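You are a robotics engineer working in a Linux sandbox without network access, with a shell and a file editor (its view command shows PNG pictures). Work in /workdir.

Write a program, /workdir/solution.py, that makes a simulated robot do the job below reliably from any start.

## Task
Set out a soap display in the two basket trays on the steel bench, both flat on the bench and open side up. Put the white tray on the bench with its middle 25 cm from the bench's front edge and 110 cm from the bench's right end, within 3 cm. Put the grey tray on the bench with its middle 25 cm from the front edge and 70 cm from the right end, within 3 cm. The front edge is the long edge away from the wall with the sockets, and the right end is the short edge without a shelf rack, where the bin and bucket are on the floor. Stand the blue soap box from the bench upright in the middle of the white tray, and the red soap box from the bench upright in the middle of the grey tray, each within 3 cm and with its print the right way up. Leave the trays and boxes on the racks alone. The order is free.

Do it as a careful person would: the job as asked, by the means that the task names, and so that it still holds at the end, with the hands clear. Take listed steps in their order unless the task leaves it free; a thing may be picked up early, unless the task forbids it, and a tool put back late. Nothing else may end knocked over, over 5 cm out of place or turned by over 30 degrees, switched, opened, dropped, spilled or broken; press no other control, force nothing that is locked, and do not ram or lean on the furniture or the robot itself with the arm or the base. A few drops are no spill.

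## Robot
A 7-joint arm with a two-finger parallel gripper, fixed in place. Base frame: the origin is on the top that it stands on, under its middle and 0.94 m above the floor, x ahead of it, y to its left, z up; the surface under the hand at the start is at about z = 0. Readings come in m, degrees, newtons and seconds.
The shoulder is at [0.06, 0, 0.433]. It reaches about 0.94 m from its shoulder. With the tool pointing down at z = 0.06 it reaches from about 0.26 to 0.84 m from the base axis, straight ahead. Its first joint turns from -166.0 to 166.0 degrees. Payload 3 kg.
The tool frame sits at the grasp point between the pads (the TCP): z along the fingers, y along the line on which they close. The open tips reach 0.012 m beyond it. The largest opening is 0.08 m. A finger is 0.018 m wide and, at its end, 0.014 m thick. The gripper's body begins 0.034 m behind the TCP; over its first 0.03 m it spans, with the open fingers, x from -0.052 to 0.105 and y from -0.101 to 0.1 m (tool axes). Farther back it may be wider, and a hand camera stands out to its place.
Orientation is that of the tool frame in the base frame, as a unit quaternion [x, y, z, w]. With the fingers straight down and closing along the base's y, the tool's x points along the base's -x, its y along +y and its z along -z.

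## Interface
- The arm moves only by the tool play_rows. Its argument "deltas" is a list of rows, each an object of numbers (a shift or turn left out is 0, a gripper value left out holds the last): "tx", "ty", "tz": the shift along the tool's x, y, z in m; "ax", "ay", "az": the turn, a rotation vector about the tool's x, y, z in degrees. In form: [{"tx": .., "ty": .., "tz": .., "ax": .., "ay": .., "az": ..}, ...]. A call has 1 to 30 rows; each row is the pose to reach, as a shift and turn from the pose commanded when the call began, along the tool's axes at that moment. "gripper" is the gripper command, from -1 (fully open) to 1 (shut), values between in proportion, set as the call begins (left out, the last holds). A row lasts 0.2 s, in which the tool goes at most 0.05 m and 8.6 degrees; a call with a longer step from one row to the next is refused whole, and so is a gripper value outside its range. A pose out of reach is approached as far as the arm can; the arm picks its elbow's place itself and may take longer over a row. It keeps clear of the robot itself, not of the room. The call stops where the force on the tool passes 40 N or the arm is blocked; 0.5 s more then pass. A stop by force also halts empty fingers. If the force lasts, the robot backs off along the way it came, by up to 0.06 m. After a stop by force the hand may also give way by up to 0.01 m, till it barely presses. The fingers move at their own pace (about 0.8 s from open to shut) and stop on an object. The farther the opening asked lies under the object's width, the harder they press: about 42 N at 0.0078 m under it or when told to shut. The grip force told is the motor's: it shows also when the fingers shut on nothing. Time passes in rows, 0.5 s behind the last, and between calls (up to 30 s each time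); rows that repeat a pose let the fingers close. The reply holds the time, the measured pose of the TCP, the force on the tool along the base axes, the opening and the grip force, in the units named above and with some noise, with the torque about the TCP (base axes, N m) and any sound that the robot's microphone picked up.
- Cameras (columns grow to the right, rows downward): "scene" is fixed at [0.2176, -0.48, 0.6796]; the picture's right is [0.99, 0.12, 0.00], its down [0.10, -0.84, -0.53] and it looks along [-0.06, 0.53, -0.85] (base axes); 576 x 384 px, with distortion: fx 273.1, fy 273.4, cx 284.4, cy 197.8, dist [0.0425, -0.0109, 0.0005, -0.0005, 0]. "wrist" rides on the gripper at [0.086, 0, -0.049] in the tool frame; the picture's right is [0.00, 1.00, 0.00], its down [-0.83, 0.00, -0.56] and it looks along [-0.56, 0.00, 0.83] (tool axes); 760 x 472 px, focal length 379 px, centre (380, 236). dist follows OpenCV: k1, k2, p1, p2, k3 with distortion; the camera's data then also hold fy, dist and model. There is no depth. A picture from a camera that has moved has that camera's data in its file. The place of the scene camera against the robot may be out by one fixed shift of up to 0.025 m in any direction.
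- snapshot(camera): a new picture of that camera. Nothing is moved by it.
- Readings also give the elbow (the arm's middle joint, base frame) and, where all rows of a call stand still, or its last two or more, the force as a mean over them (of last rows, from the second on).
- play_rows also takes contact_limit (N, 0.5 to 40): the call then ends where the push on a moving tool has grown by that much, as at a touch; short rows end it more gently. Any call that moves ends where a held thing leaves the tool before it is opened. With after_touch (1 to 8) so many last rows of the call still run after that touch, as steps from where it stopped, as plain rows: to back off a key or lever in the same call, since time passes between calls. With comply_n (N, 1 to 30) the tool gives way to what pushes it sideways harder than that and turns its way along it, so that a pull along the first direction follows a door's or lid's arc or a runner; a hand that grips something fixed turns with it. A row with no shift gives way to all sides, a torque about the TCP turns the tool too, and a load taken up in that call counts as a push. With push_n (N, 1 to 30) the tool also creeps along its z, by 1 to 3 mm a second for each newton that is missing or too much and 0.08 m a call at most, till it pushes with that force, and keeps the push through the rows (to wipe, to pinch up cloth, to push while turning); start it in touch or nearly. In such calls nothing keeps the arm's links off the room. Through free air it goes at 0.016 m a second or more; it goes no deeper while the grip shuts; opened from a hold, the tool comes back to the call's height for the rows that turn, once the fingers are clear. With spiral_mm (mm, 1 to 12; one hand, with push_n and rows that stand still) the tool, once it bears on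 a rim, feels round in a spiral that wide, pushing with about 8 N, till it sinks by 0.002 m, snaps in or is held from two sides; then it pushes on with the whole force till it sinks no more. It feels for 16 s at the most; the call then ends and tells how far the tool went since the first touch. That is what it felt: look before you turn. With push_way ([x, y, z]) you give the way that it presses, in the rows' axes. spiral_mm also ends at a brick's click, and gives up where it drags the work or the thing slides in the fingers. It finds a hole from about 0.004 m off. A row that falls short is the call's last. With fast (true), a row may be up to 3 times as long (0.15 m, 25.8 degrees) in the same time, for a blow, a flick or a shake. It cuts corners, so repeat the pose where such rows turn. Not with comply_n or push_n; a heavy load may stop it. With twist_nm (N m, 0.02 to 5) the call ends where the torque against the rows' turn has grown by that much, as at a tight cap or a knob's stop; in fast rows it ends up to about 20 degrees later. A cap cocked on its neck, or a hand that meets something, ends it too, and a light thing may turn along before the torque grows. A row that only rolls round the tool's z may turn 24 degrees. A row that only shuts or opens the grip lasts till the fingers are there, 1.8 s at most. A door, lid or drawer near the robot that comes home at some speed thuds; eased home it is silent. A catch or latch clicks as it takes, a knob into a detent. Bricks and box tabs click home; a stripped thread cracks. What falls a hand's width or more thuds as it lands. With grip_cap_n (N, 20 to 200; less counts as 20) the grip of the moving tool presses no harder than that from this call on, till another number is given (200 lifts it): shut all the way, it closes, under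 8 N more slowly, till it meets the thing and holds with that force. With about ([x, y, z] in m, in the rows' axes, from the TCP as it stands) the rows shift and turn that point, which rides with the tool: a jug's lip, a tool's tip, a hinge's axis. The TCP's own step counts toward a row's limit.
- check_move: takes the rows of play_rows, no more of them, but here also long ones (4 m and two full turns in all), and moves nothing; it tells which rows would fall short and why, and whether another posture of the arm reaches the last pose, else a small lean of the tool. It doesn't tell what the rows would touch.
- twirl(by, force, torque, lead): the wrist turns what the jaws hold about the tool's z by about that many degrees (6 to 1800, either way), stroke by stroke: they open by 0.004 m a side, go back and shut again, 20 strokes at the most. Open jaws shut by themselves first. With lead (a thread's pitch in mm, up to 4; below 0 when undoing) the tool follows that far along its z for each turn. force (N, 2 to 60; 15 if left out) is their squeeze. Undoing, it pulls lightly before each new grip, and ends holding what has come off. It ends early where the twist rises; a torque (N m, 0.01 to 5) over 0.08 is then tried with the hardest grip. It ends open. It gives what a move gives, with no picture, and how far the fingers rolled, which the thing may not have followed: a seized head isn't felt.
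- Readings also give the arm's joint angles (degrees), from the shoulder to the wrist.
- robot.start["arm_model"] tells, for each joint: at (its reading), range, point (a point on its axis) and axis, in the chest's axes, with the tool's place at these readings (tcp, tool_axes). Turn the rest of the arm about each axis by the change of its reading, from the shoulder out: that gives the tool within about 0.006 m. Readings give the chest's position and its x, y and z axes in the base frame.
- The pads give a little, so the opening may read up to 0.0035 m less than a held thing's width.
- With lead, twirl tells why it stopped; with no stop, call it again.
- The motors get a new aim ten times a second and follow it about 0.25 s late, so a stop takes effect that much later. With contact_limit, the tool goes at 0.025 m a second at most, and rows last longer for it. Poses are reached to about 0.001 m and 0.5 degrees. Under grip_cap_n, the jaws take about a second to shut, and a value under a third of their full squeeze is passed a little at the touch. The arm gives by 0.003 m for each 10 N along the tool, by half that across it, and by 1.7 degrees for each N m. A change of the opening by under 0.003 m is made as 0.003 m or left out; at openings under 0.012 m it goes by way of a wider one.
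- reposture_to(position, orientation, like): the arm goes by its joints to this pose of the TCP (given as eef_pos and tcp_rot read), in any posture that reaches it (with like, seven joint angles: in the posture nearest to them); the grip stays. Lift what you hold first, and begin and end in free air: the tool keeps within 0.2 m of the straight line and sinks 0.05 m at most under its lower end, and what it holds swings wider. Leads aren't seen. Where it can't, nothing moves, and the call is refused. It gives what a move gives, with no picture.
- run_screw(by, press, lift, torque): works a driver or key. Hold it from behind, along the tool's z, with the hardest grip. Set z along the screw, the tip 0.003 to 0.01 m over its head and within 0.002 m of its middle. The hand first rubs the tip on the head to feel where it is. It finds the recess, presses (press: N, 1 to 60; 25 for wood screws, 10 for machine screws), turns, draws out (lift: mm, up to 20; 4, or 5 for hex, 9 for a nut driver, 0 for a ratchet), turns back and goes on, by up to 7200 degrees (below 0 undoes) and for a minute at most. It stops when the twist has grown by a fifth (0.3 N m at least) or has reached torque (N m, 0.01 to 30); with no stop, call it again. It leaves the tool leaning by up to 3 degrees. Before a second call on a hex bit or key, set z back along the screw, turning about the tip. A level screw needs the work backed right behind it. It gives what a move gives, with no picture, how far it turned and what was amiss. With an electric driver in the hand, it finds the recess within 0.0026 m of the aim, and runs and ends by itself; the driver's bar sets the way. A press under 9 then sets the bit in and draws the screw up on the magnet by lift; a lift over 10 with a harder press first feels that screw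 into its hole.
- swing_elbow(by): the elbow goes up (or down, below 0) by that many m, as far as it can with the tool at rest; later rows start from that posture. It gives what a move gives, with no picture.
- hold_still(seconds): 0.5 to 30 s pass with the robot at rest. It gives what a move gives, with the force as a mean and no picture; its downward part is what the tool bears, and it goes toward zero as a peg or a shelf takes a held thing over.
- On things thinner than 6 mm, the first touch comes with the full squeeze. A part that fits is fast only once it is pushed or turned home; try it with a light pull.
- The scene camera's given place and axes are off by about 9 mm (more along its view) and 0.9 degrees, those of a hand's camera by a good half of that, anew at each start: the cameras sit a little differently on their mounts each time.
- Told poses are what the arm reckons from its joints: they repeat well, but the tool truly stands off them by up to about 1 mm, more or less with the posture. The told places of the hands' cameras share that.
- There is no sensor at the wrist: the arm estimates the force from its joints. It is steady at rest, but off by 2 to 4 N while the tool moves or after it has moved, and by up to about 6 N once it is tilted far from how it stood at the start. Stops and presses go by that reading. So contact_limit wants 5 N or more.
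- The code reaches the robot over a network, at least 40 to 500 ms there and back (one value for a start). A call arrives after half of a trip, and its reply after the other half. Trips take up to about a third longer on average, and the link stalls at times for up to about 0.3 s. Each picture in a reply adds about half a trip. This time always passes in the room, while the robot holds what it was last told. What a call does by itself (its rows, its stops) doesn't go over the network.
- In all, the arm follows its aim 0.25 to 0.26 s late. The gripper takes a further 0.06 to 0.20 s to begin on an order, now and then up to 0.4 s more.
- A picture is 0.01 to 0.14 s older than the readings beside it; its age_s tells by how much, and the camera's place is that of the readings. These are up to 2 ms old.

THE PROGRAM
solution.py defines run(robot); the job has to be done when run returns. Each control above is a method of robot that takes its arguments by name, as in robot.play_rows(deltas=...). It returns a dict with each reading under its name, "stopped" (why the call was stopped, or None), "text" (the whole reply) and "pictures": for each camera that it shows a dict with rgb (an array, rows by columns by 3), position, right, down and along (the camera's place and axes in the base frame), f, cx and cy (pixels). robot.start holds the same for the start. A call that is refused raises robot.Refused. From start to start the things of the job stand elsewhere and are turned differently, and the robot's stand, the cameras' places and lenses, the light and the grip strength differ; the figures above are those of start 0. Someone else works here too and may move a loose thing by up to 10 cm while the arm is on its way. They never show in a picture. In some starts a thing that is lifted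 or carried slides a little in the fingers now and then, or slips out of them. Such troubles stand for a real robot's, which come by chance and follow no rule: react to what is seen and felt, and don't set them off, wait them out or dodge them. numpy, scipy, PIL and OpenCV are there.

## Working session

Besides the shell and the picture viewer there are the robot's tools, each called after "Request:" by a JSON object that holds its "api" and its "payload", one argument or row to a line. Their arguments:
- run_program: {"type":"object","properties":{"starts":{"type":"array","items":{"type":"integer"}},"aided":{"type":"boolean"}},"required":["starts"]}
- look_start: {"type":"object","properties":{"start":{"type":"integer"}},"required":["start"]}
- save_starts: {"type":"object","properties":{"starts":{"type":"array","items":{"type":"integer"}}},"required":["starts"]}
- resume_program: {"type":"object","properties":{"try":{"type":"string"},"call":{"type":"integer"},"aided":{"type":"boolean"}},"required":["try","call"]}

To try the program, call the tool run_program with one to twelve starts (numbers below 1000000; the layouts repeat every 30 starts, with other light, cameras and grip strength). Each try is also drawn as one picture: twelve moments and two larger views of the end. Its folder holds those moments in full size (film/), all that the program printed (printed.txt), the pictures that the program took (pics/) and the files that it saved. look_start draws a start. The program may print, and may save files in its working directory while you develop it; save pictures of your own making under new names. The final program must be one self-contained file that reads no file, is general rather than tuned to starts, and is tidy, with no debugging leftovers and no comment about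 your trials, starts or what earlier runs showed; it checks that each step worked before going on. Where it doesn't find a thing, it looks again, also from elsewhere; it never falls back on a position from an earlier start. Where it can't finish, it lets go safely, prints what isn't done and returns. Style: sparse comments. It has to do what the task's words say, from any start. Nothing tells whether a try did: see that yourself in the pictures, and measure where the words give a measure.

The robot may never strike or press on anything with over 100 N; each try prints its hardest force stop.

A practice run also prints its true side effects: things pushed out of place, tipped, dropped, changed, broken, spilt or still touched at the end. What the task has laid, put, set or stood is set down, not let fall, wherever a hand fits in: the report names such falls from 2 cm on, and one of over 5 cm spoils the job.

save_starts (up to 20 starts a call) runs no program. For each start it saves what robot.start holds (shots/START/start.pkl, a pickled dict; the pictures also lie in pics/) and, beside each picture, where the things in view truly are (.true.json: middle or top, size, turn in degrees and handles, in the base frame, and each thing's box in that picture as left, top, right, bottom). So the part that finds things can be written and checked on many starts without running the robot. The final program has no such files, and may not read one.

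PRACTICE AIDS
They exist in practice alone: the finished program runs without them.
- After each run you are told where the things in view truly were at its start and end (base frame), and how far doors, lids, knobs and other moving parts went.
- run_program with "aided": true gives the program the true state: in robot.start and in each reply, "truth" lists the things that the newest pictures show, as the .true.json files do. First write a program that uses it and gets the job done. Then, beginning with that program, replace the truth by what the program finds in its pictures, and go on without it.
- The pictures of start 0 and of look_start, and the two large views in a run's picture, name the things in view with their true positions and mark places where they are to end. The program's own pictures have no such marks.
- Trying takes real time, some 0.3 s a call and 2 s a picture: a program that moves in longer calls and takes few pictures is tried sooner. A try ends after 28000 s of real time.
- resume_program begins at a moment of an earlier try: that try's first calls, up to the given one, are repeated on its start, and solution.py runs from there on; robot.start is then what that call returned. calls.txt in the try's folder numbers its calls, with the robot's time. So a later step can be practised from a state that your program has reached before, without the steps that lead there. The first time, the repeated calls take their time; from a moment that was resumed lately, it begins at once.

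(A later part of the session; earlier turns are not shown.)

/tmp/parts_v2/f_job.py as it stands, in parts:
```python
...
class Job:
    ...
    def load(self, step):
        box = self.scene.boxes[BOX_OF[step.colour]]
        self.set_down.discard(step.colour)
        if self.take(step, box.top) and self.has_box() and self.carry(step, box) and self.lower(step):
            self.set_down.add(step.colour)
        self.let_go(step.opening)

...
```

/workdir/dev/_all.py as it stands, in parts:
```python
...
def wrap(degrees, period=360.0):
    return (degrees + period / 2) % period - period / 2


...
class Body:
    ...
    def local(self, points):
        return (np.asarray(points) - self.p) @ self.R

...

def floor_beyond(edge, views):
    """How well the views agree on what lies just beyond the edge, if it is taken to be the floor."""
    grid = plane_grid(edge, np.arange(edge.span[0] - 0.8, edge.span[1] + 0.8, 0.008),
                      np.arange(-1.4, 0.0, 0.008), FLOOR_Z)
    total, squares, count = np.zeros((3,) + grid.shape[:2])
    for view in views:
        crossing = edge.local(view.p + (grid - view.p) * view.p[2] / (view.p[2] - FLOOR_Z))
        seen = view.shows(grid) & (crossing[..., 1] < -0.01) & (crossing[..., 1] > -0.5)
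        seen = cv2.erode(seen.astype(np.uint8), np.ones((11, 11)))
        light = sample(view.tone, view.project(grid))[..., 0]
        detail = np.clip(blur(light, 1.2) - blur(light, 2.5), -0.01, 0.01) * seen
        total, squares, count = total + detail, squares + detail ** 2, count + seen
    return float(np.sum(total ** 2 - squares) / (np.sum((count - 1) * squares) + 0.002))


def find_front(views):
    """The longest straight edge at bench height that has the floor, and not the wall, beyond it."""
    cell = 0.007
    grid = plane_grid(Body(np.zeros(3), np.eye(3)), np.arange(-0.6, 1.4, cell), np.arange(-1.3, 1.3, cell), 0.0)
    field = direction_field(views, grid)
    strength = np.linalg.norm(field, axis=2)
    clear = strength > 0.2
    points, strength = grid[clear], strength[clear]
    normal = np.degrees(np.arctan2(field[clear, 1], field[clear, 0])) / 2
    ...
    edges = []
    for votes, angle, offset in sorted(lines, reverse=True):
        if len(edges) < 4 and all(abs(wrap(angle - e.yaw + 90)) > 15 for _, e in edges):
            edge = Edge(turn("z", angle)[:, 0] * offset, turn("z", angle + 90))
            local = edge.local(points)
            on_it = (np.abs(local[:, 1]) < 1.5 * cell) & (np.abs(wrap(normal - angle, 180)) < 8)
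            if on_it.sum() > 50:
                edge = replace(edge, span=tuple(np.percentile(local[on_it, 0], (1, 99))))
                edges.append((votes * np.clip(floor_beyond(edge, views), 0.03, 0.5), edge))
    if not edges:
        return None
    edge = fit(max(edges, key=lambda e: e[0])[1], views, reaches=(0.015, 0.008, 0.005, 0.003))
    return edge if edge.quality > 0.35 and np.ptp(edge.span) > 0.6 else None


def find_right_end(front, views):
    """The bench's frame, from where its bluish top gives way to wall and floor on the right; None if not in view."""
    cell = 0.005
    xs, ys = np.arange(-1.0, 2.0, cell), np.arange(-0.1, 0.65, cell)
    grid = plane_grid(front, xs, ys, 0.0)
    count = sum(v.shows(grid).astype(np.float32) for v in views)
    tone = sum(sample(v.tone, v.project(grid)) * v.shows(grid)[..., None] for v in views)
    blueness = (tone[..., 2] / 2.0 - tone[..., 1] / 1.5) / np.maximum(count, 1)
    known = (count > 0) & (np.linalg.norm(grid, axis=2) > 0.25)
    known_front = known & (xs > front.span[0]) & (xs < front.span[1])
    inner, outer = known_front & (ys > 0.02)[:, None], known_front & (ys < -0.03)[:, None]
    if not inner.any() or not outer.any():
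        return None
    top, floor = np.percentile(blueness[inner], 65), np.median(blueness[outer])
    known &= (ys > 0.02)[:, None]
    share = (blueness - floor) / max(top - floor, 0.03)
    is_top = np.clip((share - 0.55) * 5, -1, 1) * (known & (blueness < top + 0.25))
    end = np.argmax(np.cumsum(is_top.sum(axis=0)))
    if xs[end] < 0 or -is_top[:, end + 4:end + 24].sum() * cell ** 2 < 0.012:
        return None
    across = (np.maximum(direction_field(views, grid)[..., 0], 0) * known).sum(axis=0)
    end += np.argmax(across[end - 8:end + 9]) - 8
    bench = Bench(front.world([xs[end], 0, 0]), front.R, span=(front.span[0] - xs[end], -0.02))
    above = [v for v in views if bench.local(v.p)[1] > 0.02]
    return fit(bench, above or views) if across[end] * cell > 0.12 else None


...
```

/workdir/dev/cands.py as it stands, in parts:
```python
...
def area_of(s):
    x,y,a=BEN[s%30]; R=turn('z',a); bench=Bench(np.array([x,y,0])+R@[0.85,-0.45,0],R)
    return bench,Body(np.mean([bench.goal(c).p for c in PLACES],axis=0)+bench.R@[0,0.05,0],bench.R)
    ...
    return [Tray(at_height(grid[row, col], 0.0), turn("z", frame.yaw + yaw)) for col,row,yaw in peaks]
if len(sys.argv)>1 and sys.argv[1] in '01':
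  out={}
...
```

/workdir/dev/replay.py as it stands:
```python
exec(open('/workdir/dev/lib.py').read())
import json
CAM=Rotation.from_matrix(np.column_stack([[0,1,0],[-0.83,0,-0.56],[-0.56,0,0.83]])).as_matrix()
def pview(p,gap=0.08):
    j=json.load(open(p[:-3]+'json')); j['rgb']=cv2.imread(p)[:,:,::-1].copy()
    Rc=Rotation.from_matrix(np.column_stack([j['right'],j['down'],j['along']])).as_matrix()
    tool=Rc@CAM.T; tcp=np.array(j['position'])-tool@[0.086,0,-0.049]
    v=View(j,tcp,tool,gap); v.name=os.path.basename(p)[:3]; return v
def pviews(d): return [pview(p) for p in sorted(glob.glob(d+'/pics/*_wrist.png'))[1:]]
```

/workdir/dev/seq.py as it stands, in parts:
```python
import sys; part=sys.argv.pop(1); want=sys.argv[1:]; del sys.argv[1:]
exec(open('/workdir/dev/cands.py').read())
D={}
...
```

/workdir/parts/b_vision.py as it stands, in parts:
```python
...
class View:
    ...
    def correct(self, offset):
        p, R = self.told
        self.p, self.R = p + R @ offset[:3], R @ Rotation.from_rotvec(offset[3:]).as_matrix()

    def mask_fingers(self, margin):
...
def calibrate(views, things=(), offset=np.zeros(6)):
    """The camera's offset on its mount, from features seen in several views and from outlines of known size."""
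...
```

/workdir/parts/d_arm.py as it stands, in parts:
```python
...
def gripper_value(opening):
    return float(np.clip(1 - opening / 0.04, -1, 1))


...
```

Request:
{"api": "run_program", "payload": {
  "starts": [30266,30035,33000,33033,33066,33099,33132,33165,33198,33231,33264,33297]
}}

```text
start 30266: the program ran to its end; ended at 252 s after 121 calls; force stops 0; side effects: none; picture: runs/065_start30266/film.png
truly, at the start (base frame, m): basket tray middle [0.353, 0.161, 0.038], turned 10.0 degrees; stocking bench top top [0.677, 0.223, 0.0], turned 0.0 degrees; basket tray middle [0.892, 0.134, 0.038], turned -10.0 degrees; soap box middle [0.476, -0.072, 0.038], turned 0.0 degrees; tray top [0.353, 0.161, 0.003], turned 10.0 degrees; soap box middle [0.769, -0.161, 0.038], turned 0.0 degrees; grey tray top [0.892, 0.134, 0.003], turned -10.0 degrees
truly, at the end (base frame, m): basket tray middle [0.418, 0.023, 0.038], turned 1.0 degrees; stocking bench top top [0.677, 0.223, 0.0], turned 0.0 degrees; basket tray middle [0.825, 0.024, 0.038], turned 0.0 degrees; soap box middle [0.421, 0.023, 0.041], turned 0.0 degrees; tray top [0.418, 0.023, 0.003], turned 1.0 degrees; soap box middle [0.824, 0.027, 0.041], turned 0.0 degrees; grey tray top [0.825, 0.024, 0.003], turned 0.0 degrees
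truly, parts that move: kitchen scale tare button slides from 0 (shut) to 2 (open) mm: -0 at the start, -0 to -0 on the way, -0 at the end
Done: both trays are in place, each with its box upright in the middle.

start 30035: the program ran to its end; ended at 288 s after 133 calls; force stops 0; side effects: none; picture: runs/065_start30035/film.png
truly, at the start (base frame, m): basket tray middle [0.373, 0.166, 0.038], turned 10.0 degrees; stocking bench top top [0.627, 0.273, 0.0], turned 0.0 degrees; basket tray middle [0.86, 0.144, 0.038], turned -10.0 degrees; soap box middle [0.42, -0.12, 0.038], turned 0.0 degrees; tray top [0.373, 0.166, 0.003], turned 10.0 degrees; soap box middle [0.669, -0.117, 0.038], turned 0.0 degrees; grey tray top [0.86, 0.144, 0.003], turned -10.0 degrees
truly, at the end (base frame, m): basket tray middle [0.373, 0.074, 0.038], turned 1.0 degrees; stocking bench top top [0.627, 0.273, 0.0], turned 0.0 degrees; basket tray middle [0.778, 0.074, 0.038], turned -1.0 degrees; soap box middle [0.375, 0.073, 0.041], turned 1.0 degrees; tray top [0.373, 0.074, 0.003], turned 1.0 degrees; soap box middle [0.777, 0.076, 0.041], turned 0.0 degrees
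truly, parts that move: kitchen scale tare button slides from 0 (shut) to 2 (open) mm: -0 at the start, -0 to -0 on the way, -0 at the end; price checker switch turns from 8 (shut) to -8 (open) degrees: 8 at the start, 8 to 8 on the way, 8 at the end
Done: both trays are in place, each with its box upright in the middle.

start 33000: the program ran to its end; ended at 266 s after 121 calls; force stops 0; side effects: none; picture: runs/065_start33000/film.png
truly, at the start (base frame, m): basket tray middle [0.37, 0.176, 0.038], turned 10.0 degrees; stocking bench top top [0.677, 0.223, 0.0], turned 0.0 degrees; basket tray middle [0.897, 0.073, 0.038], turned -10.0 degrees; soap box middle [0.516, -0.06, 0.038], turned 0.0 degrees; tray top [0.37, 0.176, 0.003], turned 10.0 degrees; soap box middle [0.707, -0.154, 0.038], turned 0.0 degrees; grey tray top [0.897, 0.073, 0.003], turned -10.0 degrees; kitchen scale tare button middle [0.23, 0.459, 0.019], slid to -0.0 (shut 0.0, open 0.002); price checker middle [0.535, 0.495, 0.095], turned 0.0 degrees; kitchen scale middle [0.175, 0.545, 0.009], turned 0.0 degrees; sponge middle [0.01, 0.44, 0.016]; price checker switch middle [0.672, 0.445, 0.06], turned to 8.0 degrees (shut 8.0, open -8.0); spray bottle middle [-0.02, 0.595, 0.135], turned -20.0 degrees
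truly, at the end (base frame, m): basket tray middle [0.424, 0.023, 0.038], turned 1.0 degrees; stocking bench top top [0.677, 0.223, 0.0], turned 0.0 degrees; basket tray middle [0.826, 0.023, 0.038], turned 1.0 degrees; soap box middle [0.425, 0.022, 0.041], turned 1.0 degrees; soap box middle [0.826, 0.025, 0.041], turned 0.0 degrees
truly, parts that move: kitchen scale tare button slides from 0 (shut) to 2 (open) mm: -0 at the start, -0 to -0 on the way, -0 at the end; price checker switch turns from 8 (shut) to -8 (open) degrees: 8 at the start, 8 to 8 on the way, 8 at the end; top drawer unit drawer slides from 0 (shut) to 465 (open) mm: 0 at the start, 0 to 0 on the way, 0 at the end; second drawer unit drawer slides from 0 (shut) to 465 (open) mm: 0 at the start, 0 to 0 on the way, 0 at the end
Done: both trays are in place, each with its box upright in the middle.

start 33033: the program ran to its end; ended at 300 s after 133 calls; force stops 0; side effects: none; picture: runs/065_start33033/film.png
truly, at the start (base frame, m): basket tray middle [0.353, 0.231, 0.038], turned 10.0 degrees; stocking bench top top [0.627, 0.273, 0.0], turned 0.0 degrees; basket tray middle [0.85, 0.22, 0.038], turned -10.0 degrees; soap box middle [0.428, -0.105, 0.038], turned 0.0 degrees; tray top [0.353, 0.231, 0.003], turned 10.0 degrees; soap box middle [0.681, -0.117, 0.038], turned 0.0 degrees; grey tray top [0.85, 0.22, 0.003], turned -10.0 degrees
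truly, at the end (base frame, m): basket tray middle [0.369, 0.072, 0.038], turned 1.0 degrees; stocking bench top top [0.627, 0.273, 0.0], turned 0.0 degrees; basket tray middle [0.772, 0.073, 0.038], turned 0.0 degrees; soap box middle [0.368, 0.072, 0.041], turned 1.0 degrees; soap box middle [0.771, 0.071, 0.041], turned -1.0 degrees; grey tray top [0.772, 0.073, 0.003], turned 0.0 degrees
truly, parts that move: kitchen scale tare button slides from 0 (shut) to 2 (open) mm: -0 at the start, -0 to -0 on the way, -0 at the end; print key slides from 0 (shut) to 3 (open) mm: -0 at the start, -0 to -0 on the way, -0 at the end
Done: both trays are in place, each with its box upright in the middle.

start 33066: the program ran to its end; ended at 73 s after 47 calls; force stops 0; side effects: none; picture: runs/065_start33066/film.png
truly, at the start (base frame, m): basket tray middle [0.725, 0.491, 0.038], turned -125.0 degrees; stocking bench top top [0.634, 0.248, 0.0], turned -135.0 degrees; basket tray middle [0.386, 0.212, 0.038], turned -145.0 degrees; soap box middle [0.457, 0.61, 0.038], turned -135.0 degrees; tray top [0.725, 0.491, 0.003], turned -125.0 degrees; soap box middle [0.257, 0.469, 0.038], turned -135.0 degrees; grey tray top [0.386, 0.212, 0.003], turned -145.0 degrees
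truly, at the end (base frame, m): basket tray middle [0.725, 0.491, 0.038], turned -125.0 degrees; stocking bench top top [0.634, 0.248, 0.0], turned -135.0 degrees; basket tray middle [0.386, 0.212, 0.038], turned -145.0 degrees; soap box middle [0.457, 0.61, 0.038], turned -135.0 degrees; tray top [0.725, 0.491, 0.003], turned -125.0 degrees; soap box middle [0.257, 0.469, 0.038], turned -135.0 degrees; grey tray top [0.386, 0.212, 0.003], turned -145.0 degrees; rubber stamp middle [0.435, -0.272, 0.039], turned -125.0 degrees; printer switch middle [0.621, -0.119, 0.08], turned to 8.0 degrees (shut 8.0, open -8.0)
truly, parts that move: print key slides from 0 (shut) to 3 (open) mm: -0 at the start, -0 to -0 on the way, -0 at the end; printer switch turns from 8 (shut) to -8 (open) degrees: 8 at the start, 8 to 8 on the way, 8 at the end; price checker switch turns from 8 (shut) to -8 (open) degrees: 8 at the start, 8 to 8 on the way, 8 at the end; printer lid turns from 0 (shut) to 100 (open) degrees: -0 at the start, -0 to -0 on the way, -0 at the end
Stopped: Trouble('could not find the blue box and the red box and a tray')
Not done: the display is not set out, or could not be checked

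start 33099: the program ran to its end; ended at 245 s after 121 calls; force stops 0; side effects: none; picture: runs/065_start33099/film.png
truly, at the start (base frame, m): basket tray middle [0.382, 0.193, 0.038], turned 10.0 degrees; stocking bench top top [0.677, 0.223, 0.0], turned 0.0 degrees; basket tray middle [0.906, 0.061, 0.038], turned -10.0 degrees; soap box middle [0.489, -0.072, 0.038], turned 0.0 degrees; tray top [0.382, 0.193, 0.003], turned 10.0 degrees; soap box middle [0.749, -0.174, 0.038], turned 0.0 degrees; grey tray top [0.906, 0.061, 0.003], turned -10.0 degrees
truly, at the end (base frame, m): basket tray middle [0.418, 0.022, 0.038], turned 1.0 degrees; stocking bench top top [0.677, 0.223, 0.0], turned 0.0 degrees; basket tray middle [0.82, 0.024, 0.038], turned 0.0 degrees; soap box middle [0.417, 0.02, 0.041], turned 1.0 degrees; tray top [0.418, 0.022, 0.003], turned 1.0 degrees; soap box middle [0.819, 0.022, 0.041], turned 1.0 degrees
truly, parts that move: top drawer unit drawer slides from 0 (shut) to 465 (open) mm: 0 at the start, 0 to 0 on the way, 0 at the end; price checker switch turns from 8 (shut) to -8 (open) degrees: 8 at the start, 8 to 8 on the way, 8 at the end; second drawer unit drawer slides from 0 (shut) to 465 (open) mm: 0 at the start, 0 to 0 on the way, 0 at the end
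Done: both trays are in place, each with its box upright in the middle.

start 33132: the program ran to its end; ended at 227 s after 121 calls; force stops 0; side effects: none; picture: runs/065_start33132/film.png
truly, at the start (base frame, m): basket tray middle [0.78, 0.474, 0.038], turned -125.0 degrees; stocking bench top top [0.669, 0.212, 0.0], turned -135.0 degrees; basket tray middle [0.444, 0.122, 0.038], turned -145.0 degrees; soap box middle [0.494, 0.579, 0.038], turned -135.0 degrees; tray top [0.78, 0.474, 0.003], turned -125.0 degrees; soap box middle [0.326, 0.405, 0.038], turned -135.0 degrees; grey tray top [0.444, 0.122, 0.003], turned -145.0 degrees
truly, at the end (base frame, m): basket tray middle [0.705, 0.527, 0.038], turned -136.0 degrees; stocking bench top top [0.669, 0.212, 0.0], turned -135.0 degrees; basket tray middle [0.418, 0.245, 0.038], turned -136.0 degrees; soap box middle [0.705, 0.525, 0.041], turned -137.0 degrees; soap box middle [0.421, 0.242, 0.041], turned -136.0 degrees
truly, parts that move: print key slides from 0 (shut) to 3 (open) mm: -0 at the start, -0 to -0 on the way, -0 at the end; printer switch turns from 8 (shut) to -8 (open) degrees: 8 at the start, 8 to 8 on the way, 8 at the end; price checker switch turns from 8 (shut) to -8 (open) degrees: 8 at the start, 8 to 8 on the way, 8 at the end; printer lid turns from 0 (shut) to 100 (open) degrees: -0 at the start, -0 to -0 on the way, -0 at the end
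Done: both trays are in place, each with its box upright in the middle.

start 33165: the program ran to its end; ended at 317 s after 139 calls; force stops 0; side effects: none; picture: runs/065_start33165/film.png
truly, at the start (base frame, m): basket tray middle [0.363, 0.173, 0.038], turned 10.0 degrees; stocking bench top top [0.677, 0.223, 0.0], turned 0.0 degrees; basket tray middle [0.892, 0.13, 0.038], turned -10.0 degrees; soap box middle [0.534, -0.104, 0.038], turned 0.0 degrees; tray top [0.363, 0.173, 0.003], turned 10.0 degrees; soap box middle [0.784, -0.158, 0.038], turned 0.0 degrees; grey tray top [0.892, 0.13, 0.003], turned -10.0 degrees; price checker switch middle [0.672, 0.445, 0.06], turned to 8.0 degrees (shut 8.0, open -8.0); price checker middle [0.535, 0.495, 0.095], turned 0.0 degrees
truly, at the end (base frame, m): basket tray middle [0.417, 0.023, 0.038], turned 1.0 degrees; stocking bench top top [0.677, 0.223, 0.0], turned 0.0 degrees; basket tray middle [0.82, 0.024, 0.038], turned 0.0 degrees; soap box middle [0.417, 0.023, 0.041], turned 1.0 degrees; tray top [0.417, 0.023, 0.003], turned 1.0 degrees; soap box middle [0.818, 0.022, 0.041], turned 0.0 degrees; grey tray top [0.82, 0.024, 0.003], turned 0.0 degrees
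truly, parts that move: price checker switch turns from 8 (shut) to -8 (open) degrees: 8 at the start, 8 to 8 on the way, 8 at the end; top drawer unit drawer slides from 0 (shut) to 465 (open) mm: 0 at the start, 0 to 0 on the way, 0 at the end; second drawer unit drawer slides from 0 (shut) to 465 (open) mm: 0 at the start, 0 to 0 on the way, 0 at the end; print key slides from 0 (shut) to 3 (open) mm: -0 at the start, -0 to -0 on the way, -0 at the end; printer switch turns from 8 (shut) to -8 (open) degrees: 8 at the start, 8 to 8 on the way, 8 at the end
Done: both trays are in place, each with its box upright in the middle.

start 33198: the program ran to its end; ended at 237 s after 121 calls; force stops 0; side effects: none; picture: runs/065_start33198/film.png
truly, at the start (base frame, m): basket tray middle [0.39, -0.092, 0.038], turned -35.0 degrees; stocking bench top top [0.707, -0.25, 0.0], turned -45.0 degrees; basket tray middle [0.769, -0.437, 0.038], turned -55.0 degrees; soap box middle [0.333, -0.357, 0.038], turned -45.0 degrees; tray top [0.39, -0.092, 0.003], turned -35.0 degrees; soap box middle [0.434, -0.566, 0.038], turned -45.0 degrees; grey tray top [0.769, -0.437, 0.003], turned -55.0 degrees; price checker switch middle [0.86, -0.09, 0.06], turned to 8.0 degrees (shut 8.0, open -8.0); price checker middle [0.799, 0.043, 0.095], turned -45.0 degrees
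truly, at the end (base frame, m): basket tray middle [0.387, -0.211, 0.038], turned -43.0 degrees; stocking bench top top [0.707, -0.25, 0.0], turned -45.0 degrees; basket tray middle [0.672, -0.496, 0.038], turned -44.0 degrees; soap box middle [0.389, -0.211, 0.041], turned -43.0 degrees; soap box middle [0.674, -0.494, 0.041], turned -45.0 degrees; grey tray top [0.672, -0.496, 0.003], turned -44.0 degrees
truly, parts that move: price checker switch turns from 8 (shut) to -8 (open) degrees: 8 at the start, 8 to 8 on the way, 8 at the end; top drawer unit drawer slides from 0 (shut) to 465 (open) mm: 0 at the start, 0 to 0 on the way, 0 at the end; second drawer unit drawer slides from 0 (shut) to 465 (open) mm: 0 at the start, 0 to 0 on the way, 0 at the end; print key slides from 0 (shut) to 3 (open) mm: -0 at the start, -0 to -0 on the way, -0 at the end; printer switch turns from 8 (shut) to -8 (open) degrees: 8 at the start, 8 to 8 on the way, 8 at the end
Done: both trays are in place, each with its box upright in the middle.

start 33231: the program ran to its end; ended at 269 s after 124 calls; force stops 0; side effects: none; picture: runs/065_start33231/film.png
truly, at the start (base frame, m): basket tray middle [0.353, 0.223, 0.038], turned 10.0 degrees; stocking bench top top [0.627, 0.273, 0.0], turned 0.0 degrees; basket tray middle [0.861, 0.113, 0.038], turned -10.0 degrees; soap box middle [0.496, -0.115, 0.038], turned 0.0 degrees; tray top [0.353, 0.223, 0.003], turned 10.0 degrees; soap box middle [0.707, -0.116, 0.038], turned 0.0 degrees; grey tray top [0.861, 0.113, 0.003], turned -10.0 degrees
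truly, at the end (base frame, m): basket tray middle [0.37, 0.073, 0.038], turned 1.0 degrees; stocking bench top top [0.627, 0.273, 0.0], turned 0.0 degrees; basket tray middle [0.777, 0.074, 0.038], turned -1.0 degrees; soap box middle [0.369, 0.073, 0.041], turned 1.0 degrees; soap box middle [0.776, 0.075, 0.041], turned -2.0 degrees
truly, parts that move: kitchen scale tare button slides from 0 (shut) to 2 (open) mm: -0 at the start, -0 to -0 on the way, -0 at the end; price checker switch turns from 8 (shut) to -8 (open) degrees: 8 at the start, 8 to 8 on the way, 8 at the end
Done: both trays are in place, each with its box upright in the middle.

start 33264: the program ran to its end; ended at 226 s after 115 calls; force stops 0; side effects: none; picture: runs/065_start33264/film.png
truly, at the start (base frame, m): basket tray middle [0.404, -0.748, 0.038], turned 145.0 degrees; stocking bench top top [0.212, -0.669, 0.0], turned 135.0 degrees; basket tray middle [0.086, -0.469, 0.038], turned 125.0 degrees; soap box middle [0.557, -0.574, 0.038], turned 135.0 degrees; tray top [0.404, -0.748, 0.003], turned 145.0 degrees; soap box middle [0.351, -0.308, 0.038], turned 135.0 degrees; grey tray top [0.086, -0.469, 0.003], turned 125.0 degrees; label printer middle [-0.15, -0.702, 0.038], turned 135.0 degrees; price checker switch middle [0.059, -0.829, 0.06], turned to 8.0 degrees (shut 8.0, open -8.0); printer lid middle [-0.2, -0.752, 0.082], turned to -0.0 degrees (shut 0.0, open 100.0)
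truly, at the end (base frame, m): basket tray middle [0.522, -0.708, 0.038], turned 133.0 degrees; stocking bench top top [0.212, -0.669, 0.0], turned 135.0 degrees; basket tray middle [0.242, -0.423, 0.038], turned 134.0 degrees; soap box middle [0.518, -0.708, 0.041], turned 133.0 degrees; soap box middle [0.238, -0.426, 0.041], turned 134.0 degrees
truly, parts that move: price checker switch turns from 8 (shut) to -8 (open) degrees: 8 at the start, 8 to 8 on the way, 8 at the end; printer lid turns from 0 (shut) to 100 (open) degrees: -0 at the start, -0 to -0 on the way, -0 at the end; print key slides from 0 (shut) to 3 (open) mm: -0 at the start, -0 to -0 on the way, -0 at the end; printer switch turns from 8 (shut) to -8 (open) degrees: 8 at the start, 8 to 8 on the way, 8 at the end
Done: both trays are in place, each with its box upright in the middle.

start 33297: the program ran to its end; ended at 238 s after 121 calls; force stops 0; side effects: none; picture: runs/065_start33297/film.png
truly, at the start (base frame, m): basket tray middle [0.345, 0.263, 0.038], turned 10.0 degrees; stocking bench top top [0.677, 0.323, 0.0], turned 0.0 degrees; basket tray middle [0.878, 0.206, 0.038], turned -10.0 degrees; soap box middle [0.546, -0.049, 0.038], turned 0.0 degrees; tray top [0.345, 0.263, 0.003], turned 10.0 degrees; soap box middle [0.761, -0.059, 0.038], turned 0.0 degrees; grey tray top [0.878, 0.206, 0.003], turned -10.0 degrees
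truly, at the end (base frame, m): basket tray middle [0.422, 0.124, 0.038], turned 1.0 degrees; stocking bench top top [0.677, 0.323, 0.0], turned 0.0 degrees; basket tray middle [0.825, 0.124, 0.038], turned 1.0 degrees; soap box middle [0.423, 0.122, 0.041], turned 1.0 degrees; soap box middle [0.823, 0.126, 0.041], turned 0.0 degrees; grey tray top [0.825, 0.124, 0.003], turned 1.0 degrees
truly, parts that move: kitchen scale tare button slides from 0 (shut) to 2 (open) mm: -0 at the start, -0 to -0 on the way, -0 at the end
Done: both trays are in place, each with its box upright in the middle.
```

```bash
cd /workdir; d=runs/065_start33066; python3 - <<E
import cv2,numpy as np,glob,json,os
P=sorted(glob.glob('$d/pics/*_wrist.png'))[1:]
ims=[]
for p in P:
    n=os.path.basename(p)[:3]; print(n,json.load(open(p[:-3]+'json'))['position'])
    im=cv2.resize(cv2.imread(p),None,fx=0.5,fy=0.5,interpolation=cv2.INTER_AREA)
    cv2.putText(im,n,(5,25),0,0.8,(0,255,255),2); ims.append(im)
while len(ims)%4: ims.append(ims[0]*0)
cv2.imwrite('view/m33066.png',np.vstack([np.hstack(ims[i:i+4]) for i in range(0,len(ims),4)]))
E
cat dev/benchaug.py; cat dev/data.py
```

```text
004 [0.2811, 0.1849, 0.6483]
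008 [0.4375, 0.0783, 0.5736]
012 [0.4337, -0.0009, 0.6636]
015 [0.4369, -0.0803, 0.5737]
019 [0.2805, -0.1862, 0.6483]
024 [0.32, 0.4547, 0.5749]
027 [0.4095, 0.3658, 0.4969]
031 [0.6702, -0.0218, 0.5878]
035 [0.6329, 0.2105, 0.5873]
038 [0.5723, 0.1477, 0.5685]
042 [0.3529, -0.0311, 0.5767]
046 [0.4799, 0.1452, 0.6185]
049 [0.5428, 0.2988, 0.6091]
053 [0.6251, -0.0422, 0.4982]
056 [0.3279, -0.2503, 0.503]
exec(open('dev/e2e.py').read().split("if __name__")[0])
part,stride=map(int,sys.argv[1].split('/')); D=prepared()
for name in sys.argv[2:]:
    n=nb=0; t0=time.time(); PR=[]; W=[]
    for i,(s,e) in enumerate(sorted(D.items())):
        if i%stride!=part and not(s==18233 and part==0): continue
        V,T,B=setup(s,e,AUG[name],e['pics']); bad=[]
        front=find_front(V[:5])
        if not front or abs(wrap(front.yaw-B.yaw))>1 or abs(B.local(front.p)[1])>0.012: bad.append('front '+(str((front.p,front.yaw)) if front else 'None'))
        else:
            for k,vs in (('early',V[:-4]),('all',V)):
                b=find_right_end(front,vs)
                if not b: bad.append(k+' None')
                elif flat_distance(b.p,B.p)>0.015: bad.append(f'{k} off {B.local(b.p)}')
        trays=[T[c] for c in PLACES]
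        PR.append([print_on(T[c],1,V[-2:],trays) for c in TRAY_OF]); W.append(whiteness(trays[0],V[-2:])-whiteness(trays[1],V[-2:]))
        n+=1; nb+=bool(bad)
        if bad: print(' ',name,s,bad,flush=True)
    print(name,'bad',nb,'of',n,'print',np.percentile(PR,[0,10,50],axis=0).T.round(3).tolist(),'white',np.min(W).round(2),round(time.time()-t0),'s',flush=True)
__name__='x'
exec(open('dev/t8.py').read())
MOUNT=np.column_stack([[0,1,0],unit(np.array([-0.83,0,-0.56])),unit(np.array([-0.56,0,0.83]))])
def pic_view(path,change=None):
    j=json.load(open(path[:-3]+'json')); rgb=cv2.imread(path)[:,:,::-1].copy()
    if change: rgb=change(rgb)
    C=np.column_stack([j['right'],j['down'],j['along']]); R=C@MOUNT.T
    return View({**j,'rgb':rgb},np.array(j['position'])-R@[0.086,0,-0.049],R,0.08)
def survey_pics(d):
    out=[]
    for p in sorted(glob.glob(d+'/pics/*_wrist.png'))[1:]:
        if json.load(open(p[:-3]+'json'))['position'][2]<0.3: break
        out.append(p)
    return out
def runs():
    seen={}
    for d in sorted(glob.glob('runs/*_start*')):
        n=int(d.split('/')[1][:3]); s=int(d.split('start')[-1])
        if n>=14 and os.path.exists(d+'/pics/000_wrist.png') and os.path.exists(d+'/calls.txt') and len(survey_pics(d))>=11: seen[s]=d
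    return seen
def prepared():
    D={}
    for k in (0,1): D.update(pickle.load(open(f'dev/prep{k}.pkl','rb')))
    return D
def setup(s,e,change=None,pics=None):
    V=[pic_view(p,change) for p in (pics or e['pics'][-4:])]
    for v in V: v.correct(e['off']); v.mask_fingers(10)
    T={n:(Tray if n in PLACES else Box)(*t) for n,t in e['things'].items()}
    B=truth_scene(s%30).bench
    return V,T,B
```

View /workdir/view/m33066.png

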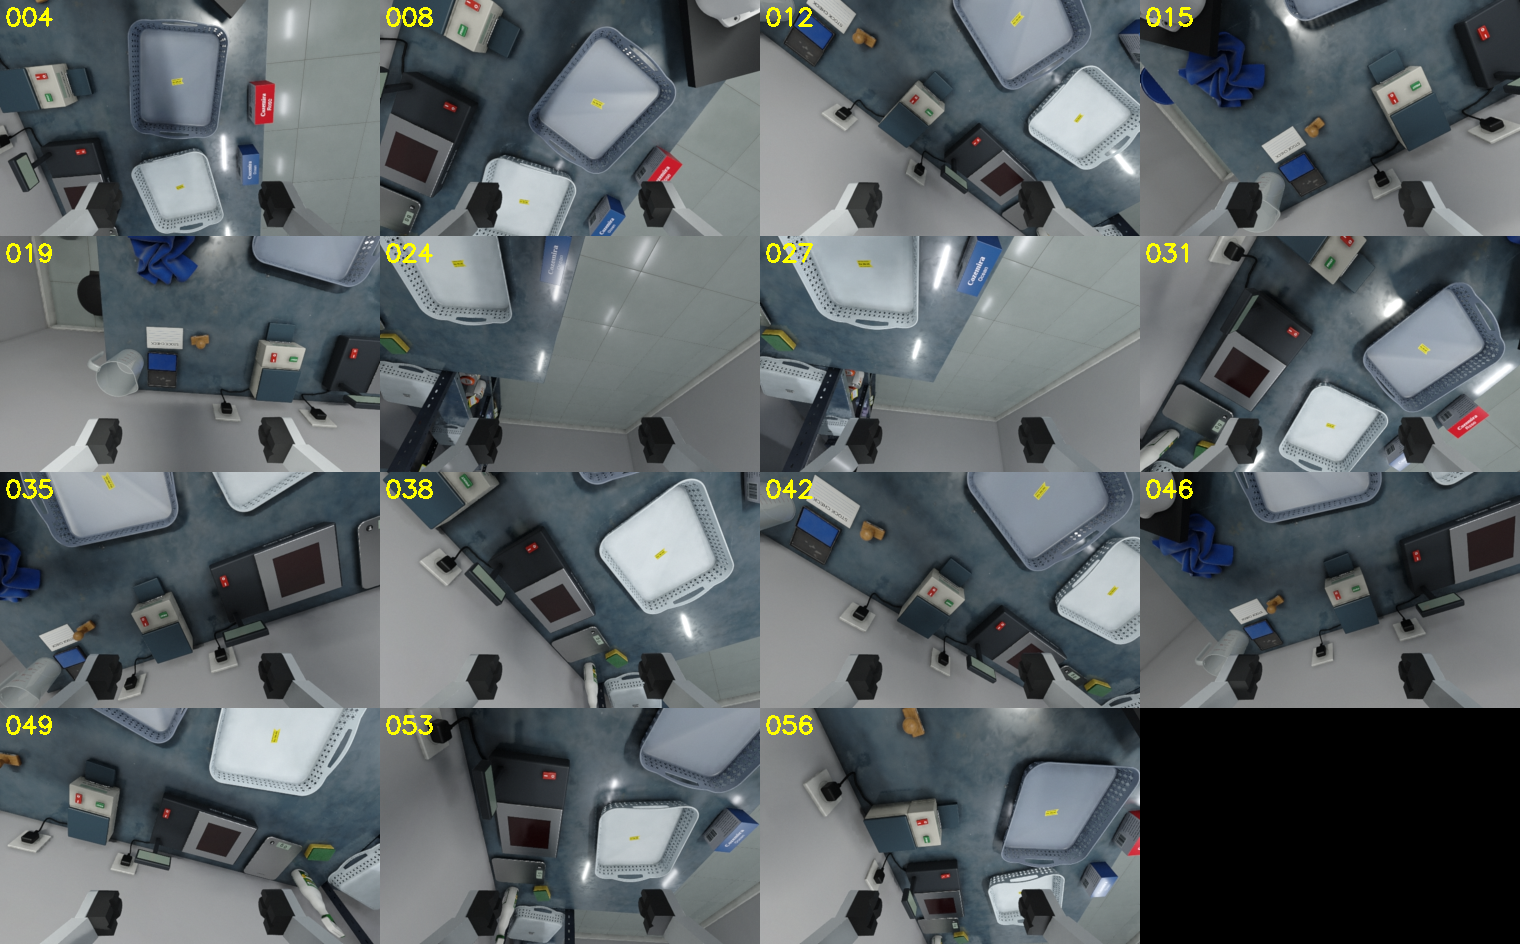

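```bash
cd /workdir; cat > dev/f1.py <<'E'
exec(open('/workdir/dev/cands.py').read().split("if len(sys.argv)>1")[0])
s_=src[src.index('def find_front('):src.index('def find_right_end(')]
s_=s_[:s_.index('    if not edges:')].replace('def find_front(','def front_cands(').replace("edges.append((votes * np.clip(floor_beyond(edge, views), 0.03, 0.5), edge))","edges.append(((votes, floor_beyond(edge, views)), edge))")+'    return edges\n'
exec(s_)
if len(sys.argv)>1 and sys.argv[1].isdigit():
  for d in sorted(glob.glob(f'/workdir/runs/*_start{sys.argv[1]}')):
    V=pviews(d)[:5]; off=calibrate(V); [v.mask_fingers(10) for v in V]; B=area_of(int(sys.argv[1]))[0]
    print(d,off,B.yaw)
    for (votes,fb),e in front_cands(V): print('  ',round(votes),round(fb,3),'yaw',round(wrap(e.yaw-B.yaw),1),'y',B.local(e.p).round(3),np.round(e.span,2))
E
python3 dev/f1.py 33066; python3 dev/f1.py 24066;  python3 dev/f1.py 20046; python3 dev/f1.py 20016; python3 dev/f1.py 30167; python3 dev/f1.py 33132
```

```text
/workdir/runs/065_start33066 [ 0.002 -0.002 -0.011  0.007 -0.008  0.009] -135.0
   258 0.119 yaw -180.0 y [-0.226  0.902  0.   ] [-0.15  1.17]
   97 0.18 yaw 90.0 y [0.001 0.177 0.   ] [0.11 0.59]
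   88 0.076 yaw -164.5 y [-0.377  0.72   0.   ] [-0.3   1.27]
   82 0.044 yaw -133.5 y [-0.29   0.237  0.   ] [-0.24  0.34]
/workdir/runs/056_start24066 [ 0.001 -0.005 -0.001  0.005  0.009  0.005] -135.0
   276 0.097 yaw -180.0 y [-0.226  0.902  0.   ] [-0.12  1.2 ]
   103 0.534 yaw 0.0 y [-0.226 -0.001  0.   ] [-0.85 -0.19]
   89 0.258 yaw 90.0 y [0.001 0.177 0.   ] [0.13 0.59]
   86 0.05 yaw -164.5 y [-0.377  0.72   0.   ] [-0.19  1.33]
/workdir/runs/055_start20046 [ 0.003 -0.001  0.006 -0.001  0.001 -0.009] -135.0
   273 0.091 yaw -180.0 y [-0.226  0.902  0.   ] [-0.13  1.2 ]
   98 0.412 yaw 0.0 y [-0.226 -0.001  0.   ] [-0.83 -0.19]
   95 0.228 yaw 90.0 y [0.001 0.177 0.   ] [0.12 0.59]
   86 0.05 yaw -164.5 y [-0.379  0.727  0.   ] [-0.03  1.33]
/workdir/runs/055_start20016 [-0.002  0.003 -0.001  0.005 -0.006  0.002] -135.0
   288 0.119 yaw -180.0 y [-0.226  0.902  0.   ] [-0.11  1.21]
   125 0.699 yaw -0.5 y [-0.228 -0.001  0.   ] [-1.15 -0.2 ]
   91 0.437 yaw 91.0 y [0.001 0.181 0.   ] [0.1  0.58]
   88 0.067 yaw -164.5 y [-0.379  0.727  0.   ] [-0.03  1.27]
/workdir/runs/058_start30167 [ 0.005 -0.002 -0.    -0.002 -0.003  0.001] -135.0
   273 0.068 yaw -180.0 y [-0.226  0.902  0.   ] [-0.15  1.14]
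   109 0.694 yaw 0.0 y [-0.226 -0.001  0.   ] [-0.82 -0.19]
   89 0.312 yaw 90.0 y [0.001 0.177 0.   ] [0.12 0.59]
   78 0.037 yaw -90.5 y [-0.853  0.183  0.   ] [-0.65  0.28]
/workdir/runs/065_start33132 [ 0.004  0.002  0.008  0.004 -0.005  0.001] -135.0
   253 0.057 yaw -180.0 y [-0.227  0.907  0.   ] [-0.13  1.17]
   163 0.629 yaw 0.5 y [-0.226  0.004  0.   ] [-1.13 -0.25]
   102 0.208 yaw 90.0 y [0.    0.127 0.   ] [0.14 0.65]
   89 0.03 yaw -84.0 y [-0.934  0.053  0.   ] [-0.79 -0.02]
```

```bash
cd /workdir; cat > dev/f2.py <<'E'
import sys; part=int(sys.argv.pop(1))
exec(open('/workdir/dev/f1.py').read().replace("exec(s_)","exec(s_.replace('len(edges) < 4','len(edges) < 8'))"))
out={}
ds=[d for d in sorted(glob.glob('/workdir/runs/*_start*')) if int(os.path.basename(d)[:3]) in (33,34,35,42,43,44,55,56,57,58,65)]
for d in ds[part::2]:
    s=int(d.split('start')[-1]); V=[pview(p) for p in sorted(glob.glob(d+'/pics/*_wrist.png'))[1:6]]
    off=calibrate(V); [v.mask_fingers(10) for v in V]; B=area_of(s)[0]
    out[d]=dict(off=off,yaw=B.yaw,C=[(votes,fb,wrap(e.yaw-B.yaw),*B.local(e.p)[:2],np.ptp(e.span)) for (votes,fb),e in front_cands(V)])
    pickle.dump(out,open(f'/workdir/dev/front{part}.pkl','wb'))
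E
time (OMP_NUM_THREADS=1 python3 dev/f2.py 0 &  OMP_NUM_THREADS=1 python3 dev/f2.py 1; wait)
cat > dev/f3.py <<'E'
import pickle,numpy as np
np.set_printoptions(precision=2,suppress=True,linewidth=200)
D={}
for k in '01': D.update(pickle.load(open(f'dev/front{k}.pkl','rb')))
def kind(c): return 'front' if abs(c[2])<2 and abs(c[4])<0.02 else 'back' if abs(abs(c[2])-180)<2 and abs(c[4]-.9)<.03 else 'right' if abs(c[2]-90)<2 and abs(c[3])<.02 else 'left' if abs(c[2]+90)<2 and abs(c[3]+1.7)<.02 else 'other'
for yaw in sorted({round(e['yaw']) for e in D.values()}):
    E=[e for e in D.values() if round(e['yaw'])==yaw]; print('bench yaw',yaw,len(E))
    for k in ('front','back','right','left','other'):
        a=np.array([(i,c[0],c[1],c[5]) for e in E for i,c in enumerate(e['C']) if kind(c)==k])
        if len(a): print(f'   {k:6s} n={len(a):3d} rank',np.percentile(a[:,0],(0,50,100)),'votes',np.percentile(a[:,1],(0,50,100)).round(),'floor',np.percentile(a[:,2],(0,5,50,95,100)),'span',np.percentile(a[:,3],(0,50,100)))
E
python3 dev/f3.py
```

```text
bench yaw -135 16
   front  n= 16 rank [1. 1. 5.] votes [ 80. 127. 185.] floor [0.4  0.41 0.64 0.76 0.8 ] span [0.63 0.89 0.97]
   back   n= 16 rank [0. 0. 0.] votes [243. 263. 298.] floor [0.03 0.05 0.07 0.12 0.12] span [1.23 1.31 1.37]
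   right  n= 16 rank [1. 2. 3.] votes [ 87.  97. 107.] floor [0.07 0.15 0.24 0.45 0.48] span [0.46 0.48 0.57]
   other  n= 80 rank [2. 5. 7.] votes [53. 74. 92.] floor [-0.    0.02  0.04  0.1   0.14] span [0.23 0.96 1.71]
bench yaw -45 9
   front  n=  9 rank [1. 1. 2.] votes [112. 181. 198.] floor [0.37 0.41 0.52 0.62 0.63] span [1.02 1.04 1.06]
   back   n=  9 rank [0. 0. 0.] votes [216. 223. 230.] floor [0.03 0.04 0.05 0.09 0.09] span [1.53 1.7  1.73]
   other  n= 54 rank [1.  4.5 7. ] votes [ 52.  66. 141.] floor [-0.03 -0.    0.07  0.12  0.12] span [0.35 0.95 2.01]
bench yaw 0 80
   front  n= 80 rank [0. 0. 0.] votes [245. 292. 329.] floor [0.4  0.48 0.6  0.72 0.78] span [1.4  1.45 1.48]
   back   n= 67 rank [1. 1. 1.] votes [129. 185. 227.] floor [-0.29 -0.   -0.    0.31  0.59] span [0.81 1.2  1.39]
   other  n=493 rank [1. 4. 7.] votes [ 35.  57. 194.] floor [-0.48  0.01  0.05  0.1   0.27] span [0.26 1.13 1.77]
bench yaw 135 4
   front  n=  4 rank [0. 0. 0.] votes [226. 244. 253.] floor [0.24 0.27 0.49 0.58 0.58] span [1.21 1.21 1.28]
   other  n= 28 rank [1. 4. 7.] votes [ 45.  70. 102.] floor [-0.   -0.    0.15  0.34  0.38] span [0.39 0.68 1.96]
bench yaw 180 5
   front  n=  5 rank [0. 0. 0.] votes [175. 180. 206.] floor [0.47 0.47 0.49 0.54 0.55] span [1.21 1.25 1.25]
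   back   n=  5 rank [1. 1. 1.] votes [165. 168. 182.] floor [-0. -0. -0. -0. -0.] span [1.26 1.28 1.4 ]
   other  n= 30 rank [2.  4.5 7. ] votes [ 37.  55. 141.] floor [0.02 0.03 0.06 0.11 0.11] span [0.48 1.2  1.7 ]
real	1m46.960s
user	3m0.023s
sys	0m5.733s
```

```bash
cd /workdir; cat > dev/f4.py <<'E'
import sys; part=int(sys.argv.pop(1))
exec(open('/workdir/dev/f1.py').read().replace("exec(s_)","exec(s_.replace('len(edges) < 4','len(edges) < 8'))"))
f_=src[src.index('def floor_beyond('):src.index('def find_front(')]
f_=f_[:f_.index('    return float(')]+'    return np.sum(total ** 2 - squares), np.sum((count - 1) * squares), np.sum(count*(count-1)/2)\n'
exec(f_)
D=pickle.load(open(f'/workdir/dev/front{part}.pkl','rb')); out={}
for d,e in D.items():
    s=int(d.split('start')[-1]); V=[pview(p) for p in sorted(glob.glob(d+'/pics/*_wrist.png'))[1:6]]
    for v in V: v.correct(e['off']); v.mask_fingers(10)
    B=area_of(s)[0]
    out[d]=dict(yaw=B.yaw,C=[(votes,fb,wrap(c.yaw-B.yaw),*B.local(c.p)[:2],np.ptp(c.span),np.linalg.norm(c.p)) for (votes,fb),c in front_cands(V)])
pickle.dump(out,open(f'/workdir/dev/frontb{part}.pkl','wb'))
E
time (OMP_NUM_THREADS=1 python3 dev/f4.py 0 &  OMP_NUM_THREADS=1 python3 dev/f4.py 1; wait)
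cat > dev/f5.py <<'E'
import pickle,numpy as np
np.set_printoptions(precision=3,suppress=True,linewidth=200)
D={}
for k in '01': D.update(pickle.load(open(f'dev/frontb{k}.pkl','rb')))
def kind(c): return 'front' if abs(c[2])<2 and abs(c[4])<0.02 else 'back' if abs(abs(c[2])-180)<2 and abs(c[4]-.9)<.03 else 'right' if abs(c[2]-90)<2 and abs(c[3])<.02 else 'left' if abs(c[2]+90)<2 and abs(c[3]+1.7)<.02 else 'other'
for yaw in sorted({round(e['yaw']) for e in D.values()}):
    E=[e for e in D.values() if round(e['yaw'])==yaw]; print('bench yaw',yaw,len(E))
    for k in ('front','back','right','other'):
        a=np.array([c[1] for e in E for i,c in enumerate(e['C']) if kind(c)==k])
        if len(a): print(f'   {k:6s} num',np.percentile(a[:,0],(0,50,100)),'den',np.percentile(a[:,1],(0,50,100)),'pairs',np.percentile(a[:,2],(0,50,100)).round(), 'f.02',np.percentile(a[:,0]/(a[:,1]+.02),(0,50,100)))
for reg in (0.002,0.005,0.01,0.02,0.04):
  for cap in (0.3,0.4,0.5):
    M=[]
    for d,e in D.items():
        sc=lambda c:c[0]*np.clip(c[1][0]/(c[1][1]+reg),0.03,cap)
        t=max(sc(c) for c in e['C'] if kind(c)=='front'); w=max((sc(c),kind(c)) for c in e['C'] if kind(c)!='front')
        M.append((round(t/w[0],2),w[1],d[-5:]))
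    print(reg,cap,sorted(M)[:5])
E
python3 dev/f5.py
```

```text
bench yaw -135 16
   front  num [0.048 0.069 0.093] den [0.067 0.117 0.154] pairs [2900. 4100. 5952.] f.02 [0.356 0.553 0.689]
   back   num [0.064 0.114 0.245] den [1.186 1.852 2.69 ] pairs [24726. 38572. 51096.] f.02 [0.035 0.068 0.118]
   right  num [0.01  0.033 0.089] den [0.104 0.138 0.182] pairs [1644. 2112. 2816.] f.02 [0.066 0.212 0.439]
   other  num [-0.019  0.527  1.909] den [ 2.503 14.13  35.255] pairs [ 22287. 120066. 255940.] f.02 [-0.004  0.043  0.14 ]
bench yaw -45 9
   front  num [0.071 0.094 0.12 ] den [0.133 0.187 0.228] pairs [4273. 5423. 6100.] f.02 [0.342 0.478 0.557]
   back   num [0.027 0.044 0.09 ] den [0.616 0.78  1.03 ] pairs [22785. 24909. 31792.] f.02 [0.03  0.053 0.09 ]
   other  num [-0.025  0.614  2.358] den [ 0.209 14.057 31.258] pairs [  1789. 120786. 235572.] f.02 [-0.03   0.066  0.12 ]
bench yaw 0 80
   front  num [1.075 1.483 2.199] den [1.677 2.503 3.514] pairs [51739. 72178. 93836.] f.02 [0.393 0.596 0.778]
   back   num [-0.001 -0.     0.022] den [0.    0.    0.125] pairs [   0.    0. 1962.] f.02 [-0.043 -0.     0.296]
   other  num [-0.002  0.607  2.455] den [ 0.    13.457 29.364] pairs [     0. 132216. 248036.] f.02 [-0.092  0.053  0.186]
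bench yaw 135 4
   front  num [2.405 4.706 5.478] den [ 9.287  9.663 10.147] pairs [193179. 199220. 206239.] f.02 [0.243 0.486 0.578]
   other  num [-0.     1.169  3.818] den [ 0.     5.895 10.928] pairs [     0.  70630. 241406.] f.02 [-0.     0.155  0.38 ]
bench yaw 180 5
   front  num [1.393 1.725 2.144] den [2.947 3.499 4.01 ] pairs [78744. 84191. 87563.] f.02 [0.467 0.483 0.545]
   back   num [-0. -0. -0.] den [0. 0. 0.] pairs [0. 0. 0.] f.02 [-0. -0. -0.]
   other  num [0.215 0.866 1.565] den [ 3.742 13.75  26.581] pairs [ 26500. 138456. 233576.] f.02 [0.023 0.059 0.113]
0.002 0.3 [(np.float64(0.78), 'back', '33066'), (np.float64(1.09), 'back', '20016'), (np.float64(1.16), 'back', '24066'), (np.float64(1.18), 'back', '20046'), (np.float64(1.19), 'right', 't3066')]
0.002 0.4 [(np.float64(1.04), 'back', '33066'), (np.float64(1.19), 'right', 't3066'), (np.float64(1.38), 'right', '20016'), (np.float64(1.46), 'back', 't9134'), (np.float64(1.54), 'back', '24066')]
0.002 0.5 [(np.float64(1.24), 'right', 't3066'), (np.float64(1.3), 'back', '33066'), (np.float64(1.46), 'back', 't9134'), (np.float64(1.55), 'back', '18035'), (np.float64(1.58), 'right', '20016')]
0.005 0.3 [(np.float64(0.78), 'back', '33066'), (np.float64(1.09), 'back', '20016'), (np.float64(1.16), 'back', '24066'), (np.float64(1.18), 'back', '20046'), (np.float64(1.19), 'right', 't3066')]
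0.005 0.4 [(np.float64(1.04), 'back', '33066'), (np.float64(1.19), 'right', 't3066'), (np.float64(1.38), 'right', '20016'), (np.float64(1.46), 'back', 't9134'), (np.float64(1.54), 'back', '24066')]
0.005 0.5 [(np.float64(1.26), 'right', 't3066'), (np.float64(1.3), 'back', '33066'), (np.float64(1.58), 'back', '20046'), (np.float64(1.58), 'back', 't9134'), (np.float64(1.61), 'right', '20016')]
0.01 0.3 [(np.float64(0.78), 'back', '33066'), (np.float64(1.09), 'back', '20016'), (np.float64(1.16), 'back', '24066'), (np.float64(1.18), 'back', '20046'), (np.float64(1.19), 'right', 't3066')]
0.01 0.4 [(np.float64(1.04), 'back', '33066'), (np.float64(1.19), 'right', 't3066'), (np.float64(1.38), 'right', '20016'), (np.float64(1.5), 'back', 't9134'), (np.float64(1.52), 'back', '20046')]
0.01 0.5 [(np.float64(1.29), 'right', 't3066'), (np.float64(1.3), 'back', '33066'), (np.float64(1.52), 'back', '20046'), (np.float64(1.67), 'right', '20016'), (np.float64(1.88), 'back', 't9134')]
0.02 0.3 [(np.float64(0.79), 'back', '33066'), (np.float64(1.1), 'back', '20016'), (np.float64(1.17), 'back', '24066'), (np.float64(1.18), 'back', '20046'), (np.float64(1.19), 'right', 't3066')]
0.02 0.4 [(np.float64(1.05), 'back', '33066'), (np.float64(1.19), 'right', 't3066'), (np.float64(1.41), 'back', '20046'), (np.float64(1.42), 'right', '20016'), (np.float64(1.55), 'back', '24066')]
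0.02 0.5 [(np.float64(1.31), 'back', '33066'), (np.float64(1.36), 'right', 't3066'), (np.float64(1.41), 'back', '20046'), (np.float64(1.77), 'right', '20016'), (np.float64(1.83), 'back', '24066')]
0.04 0.3 [(np.float64(0.8), 'back', '33066'), (np.float64(1.11), 'back', '20016'), (np.float64(1.18), 'back', '24066'), (np.float64(1.19), 'back', '20046'), (np.float64(1.19), 'right', 't3066')]
0.04 0.4 [(np.float64(1.06), 'back', '33066'), (np.float64(1.19), 'right', 't3066'), (np.float64(1.25), 'back', '20046'), (np.float64(1.48), 'back', '20016'), (np.float64(1.57), 'back', '24066')]
0.04 0.5 [(np.float64(1.25), 'back', '20046'), (np.float64(1.25), 'back', '33066'), (np.float64(1.48), 'right', 't3066'), (np.float64(1.64), 'back', '24066'), (np.float64(1.67), 'back', '20016')]
real	0m54.563s
user	1m32.627s
sys	0m0.575s
```

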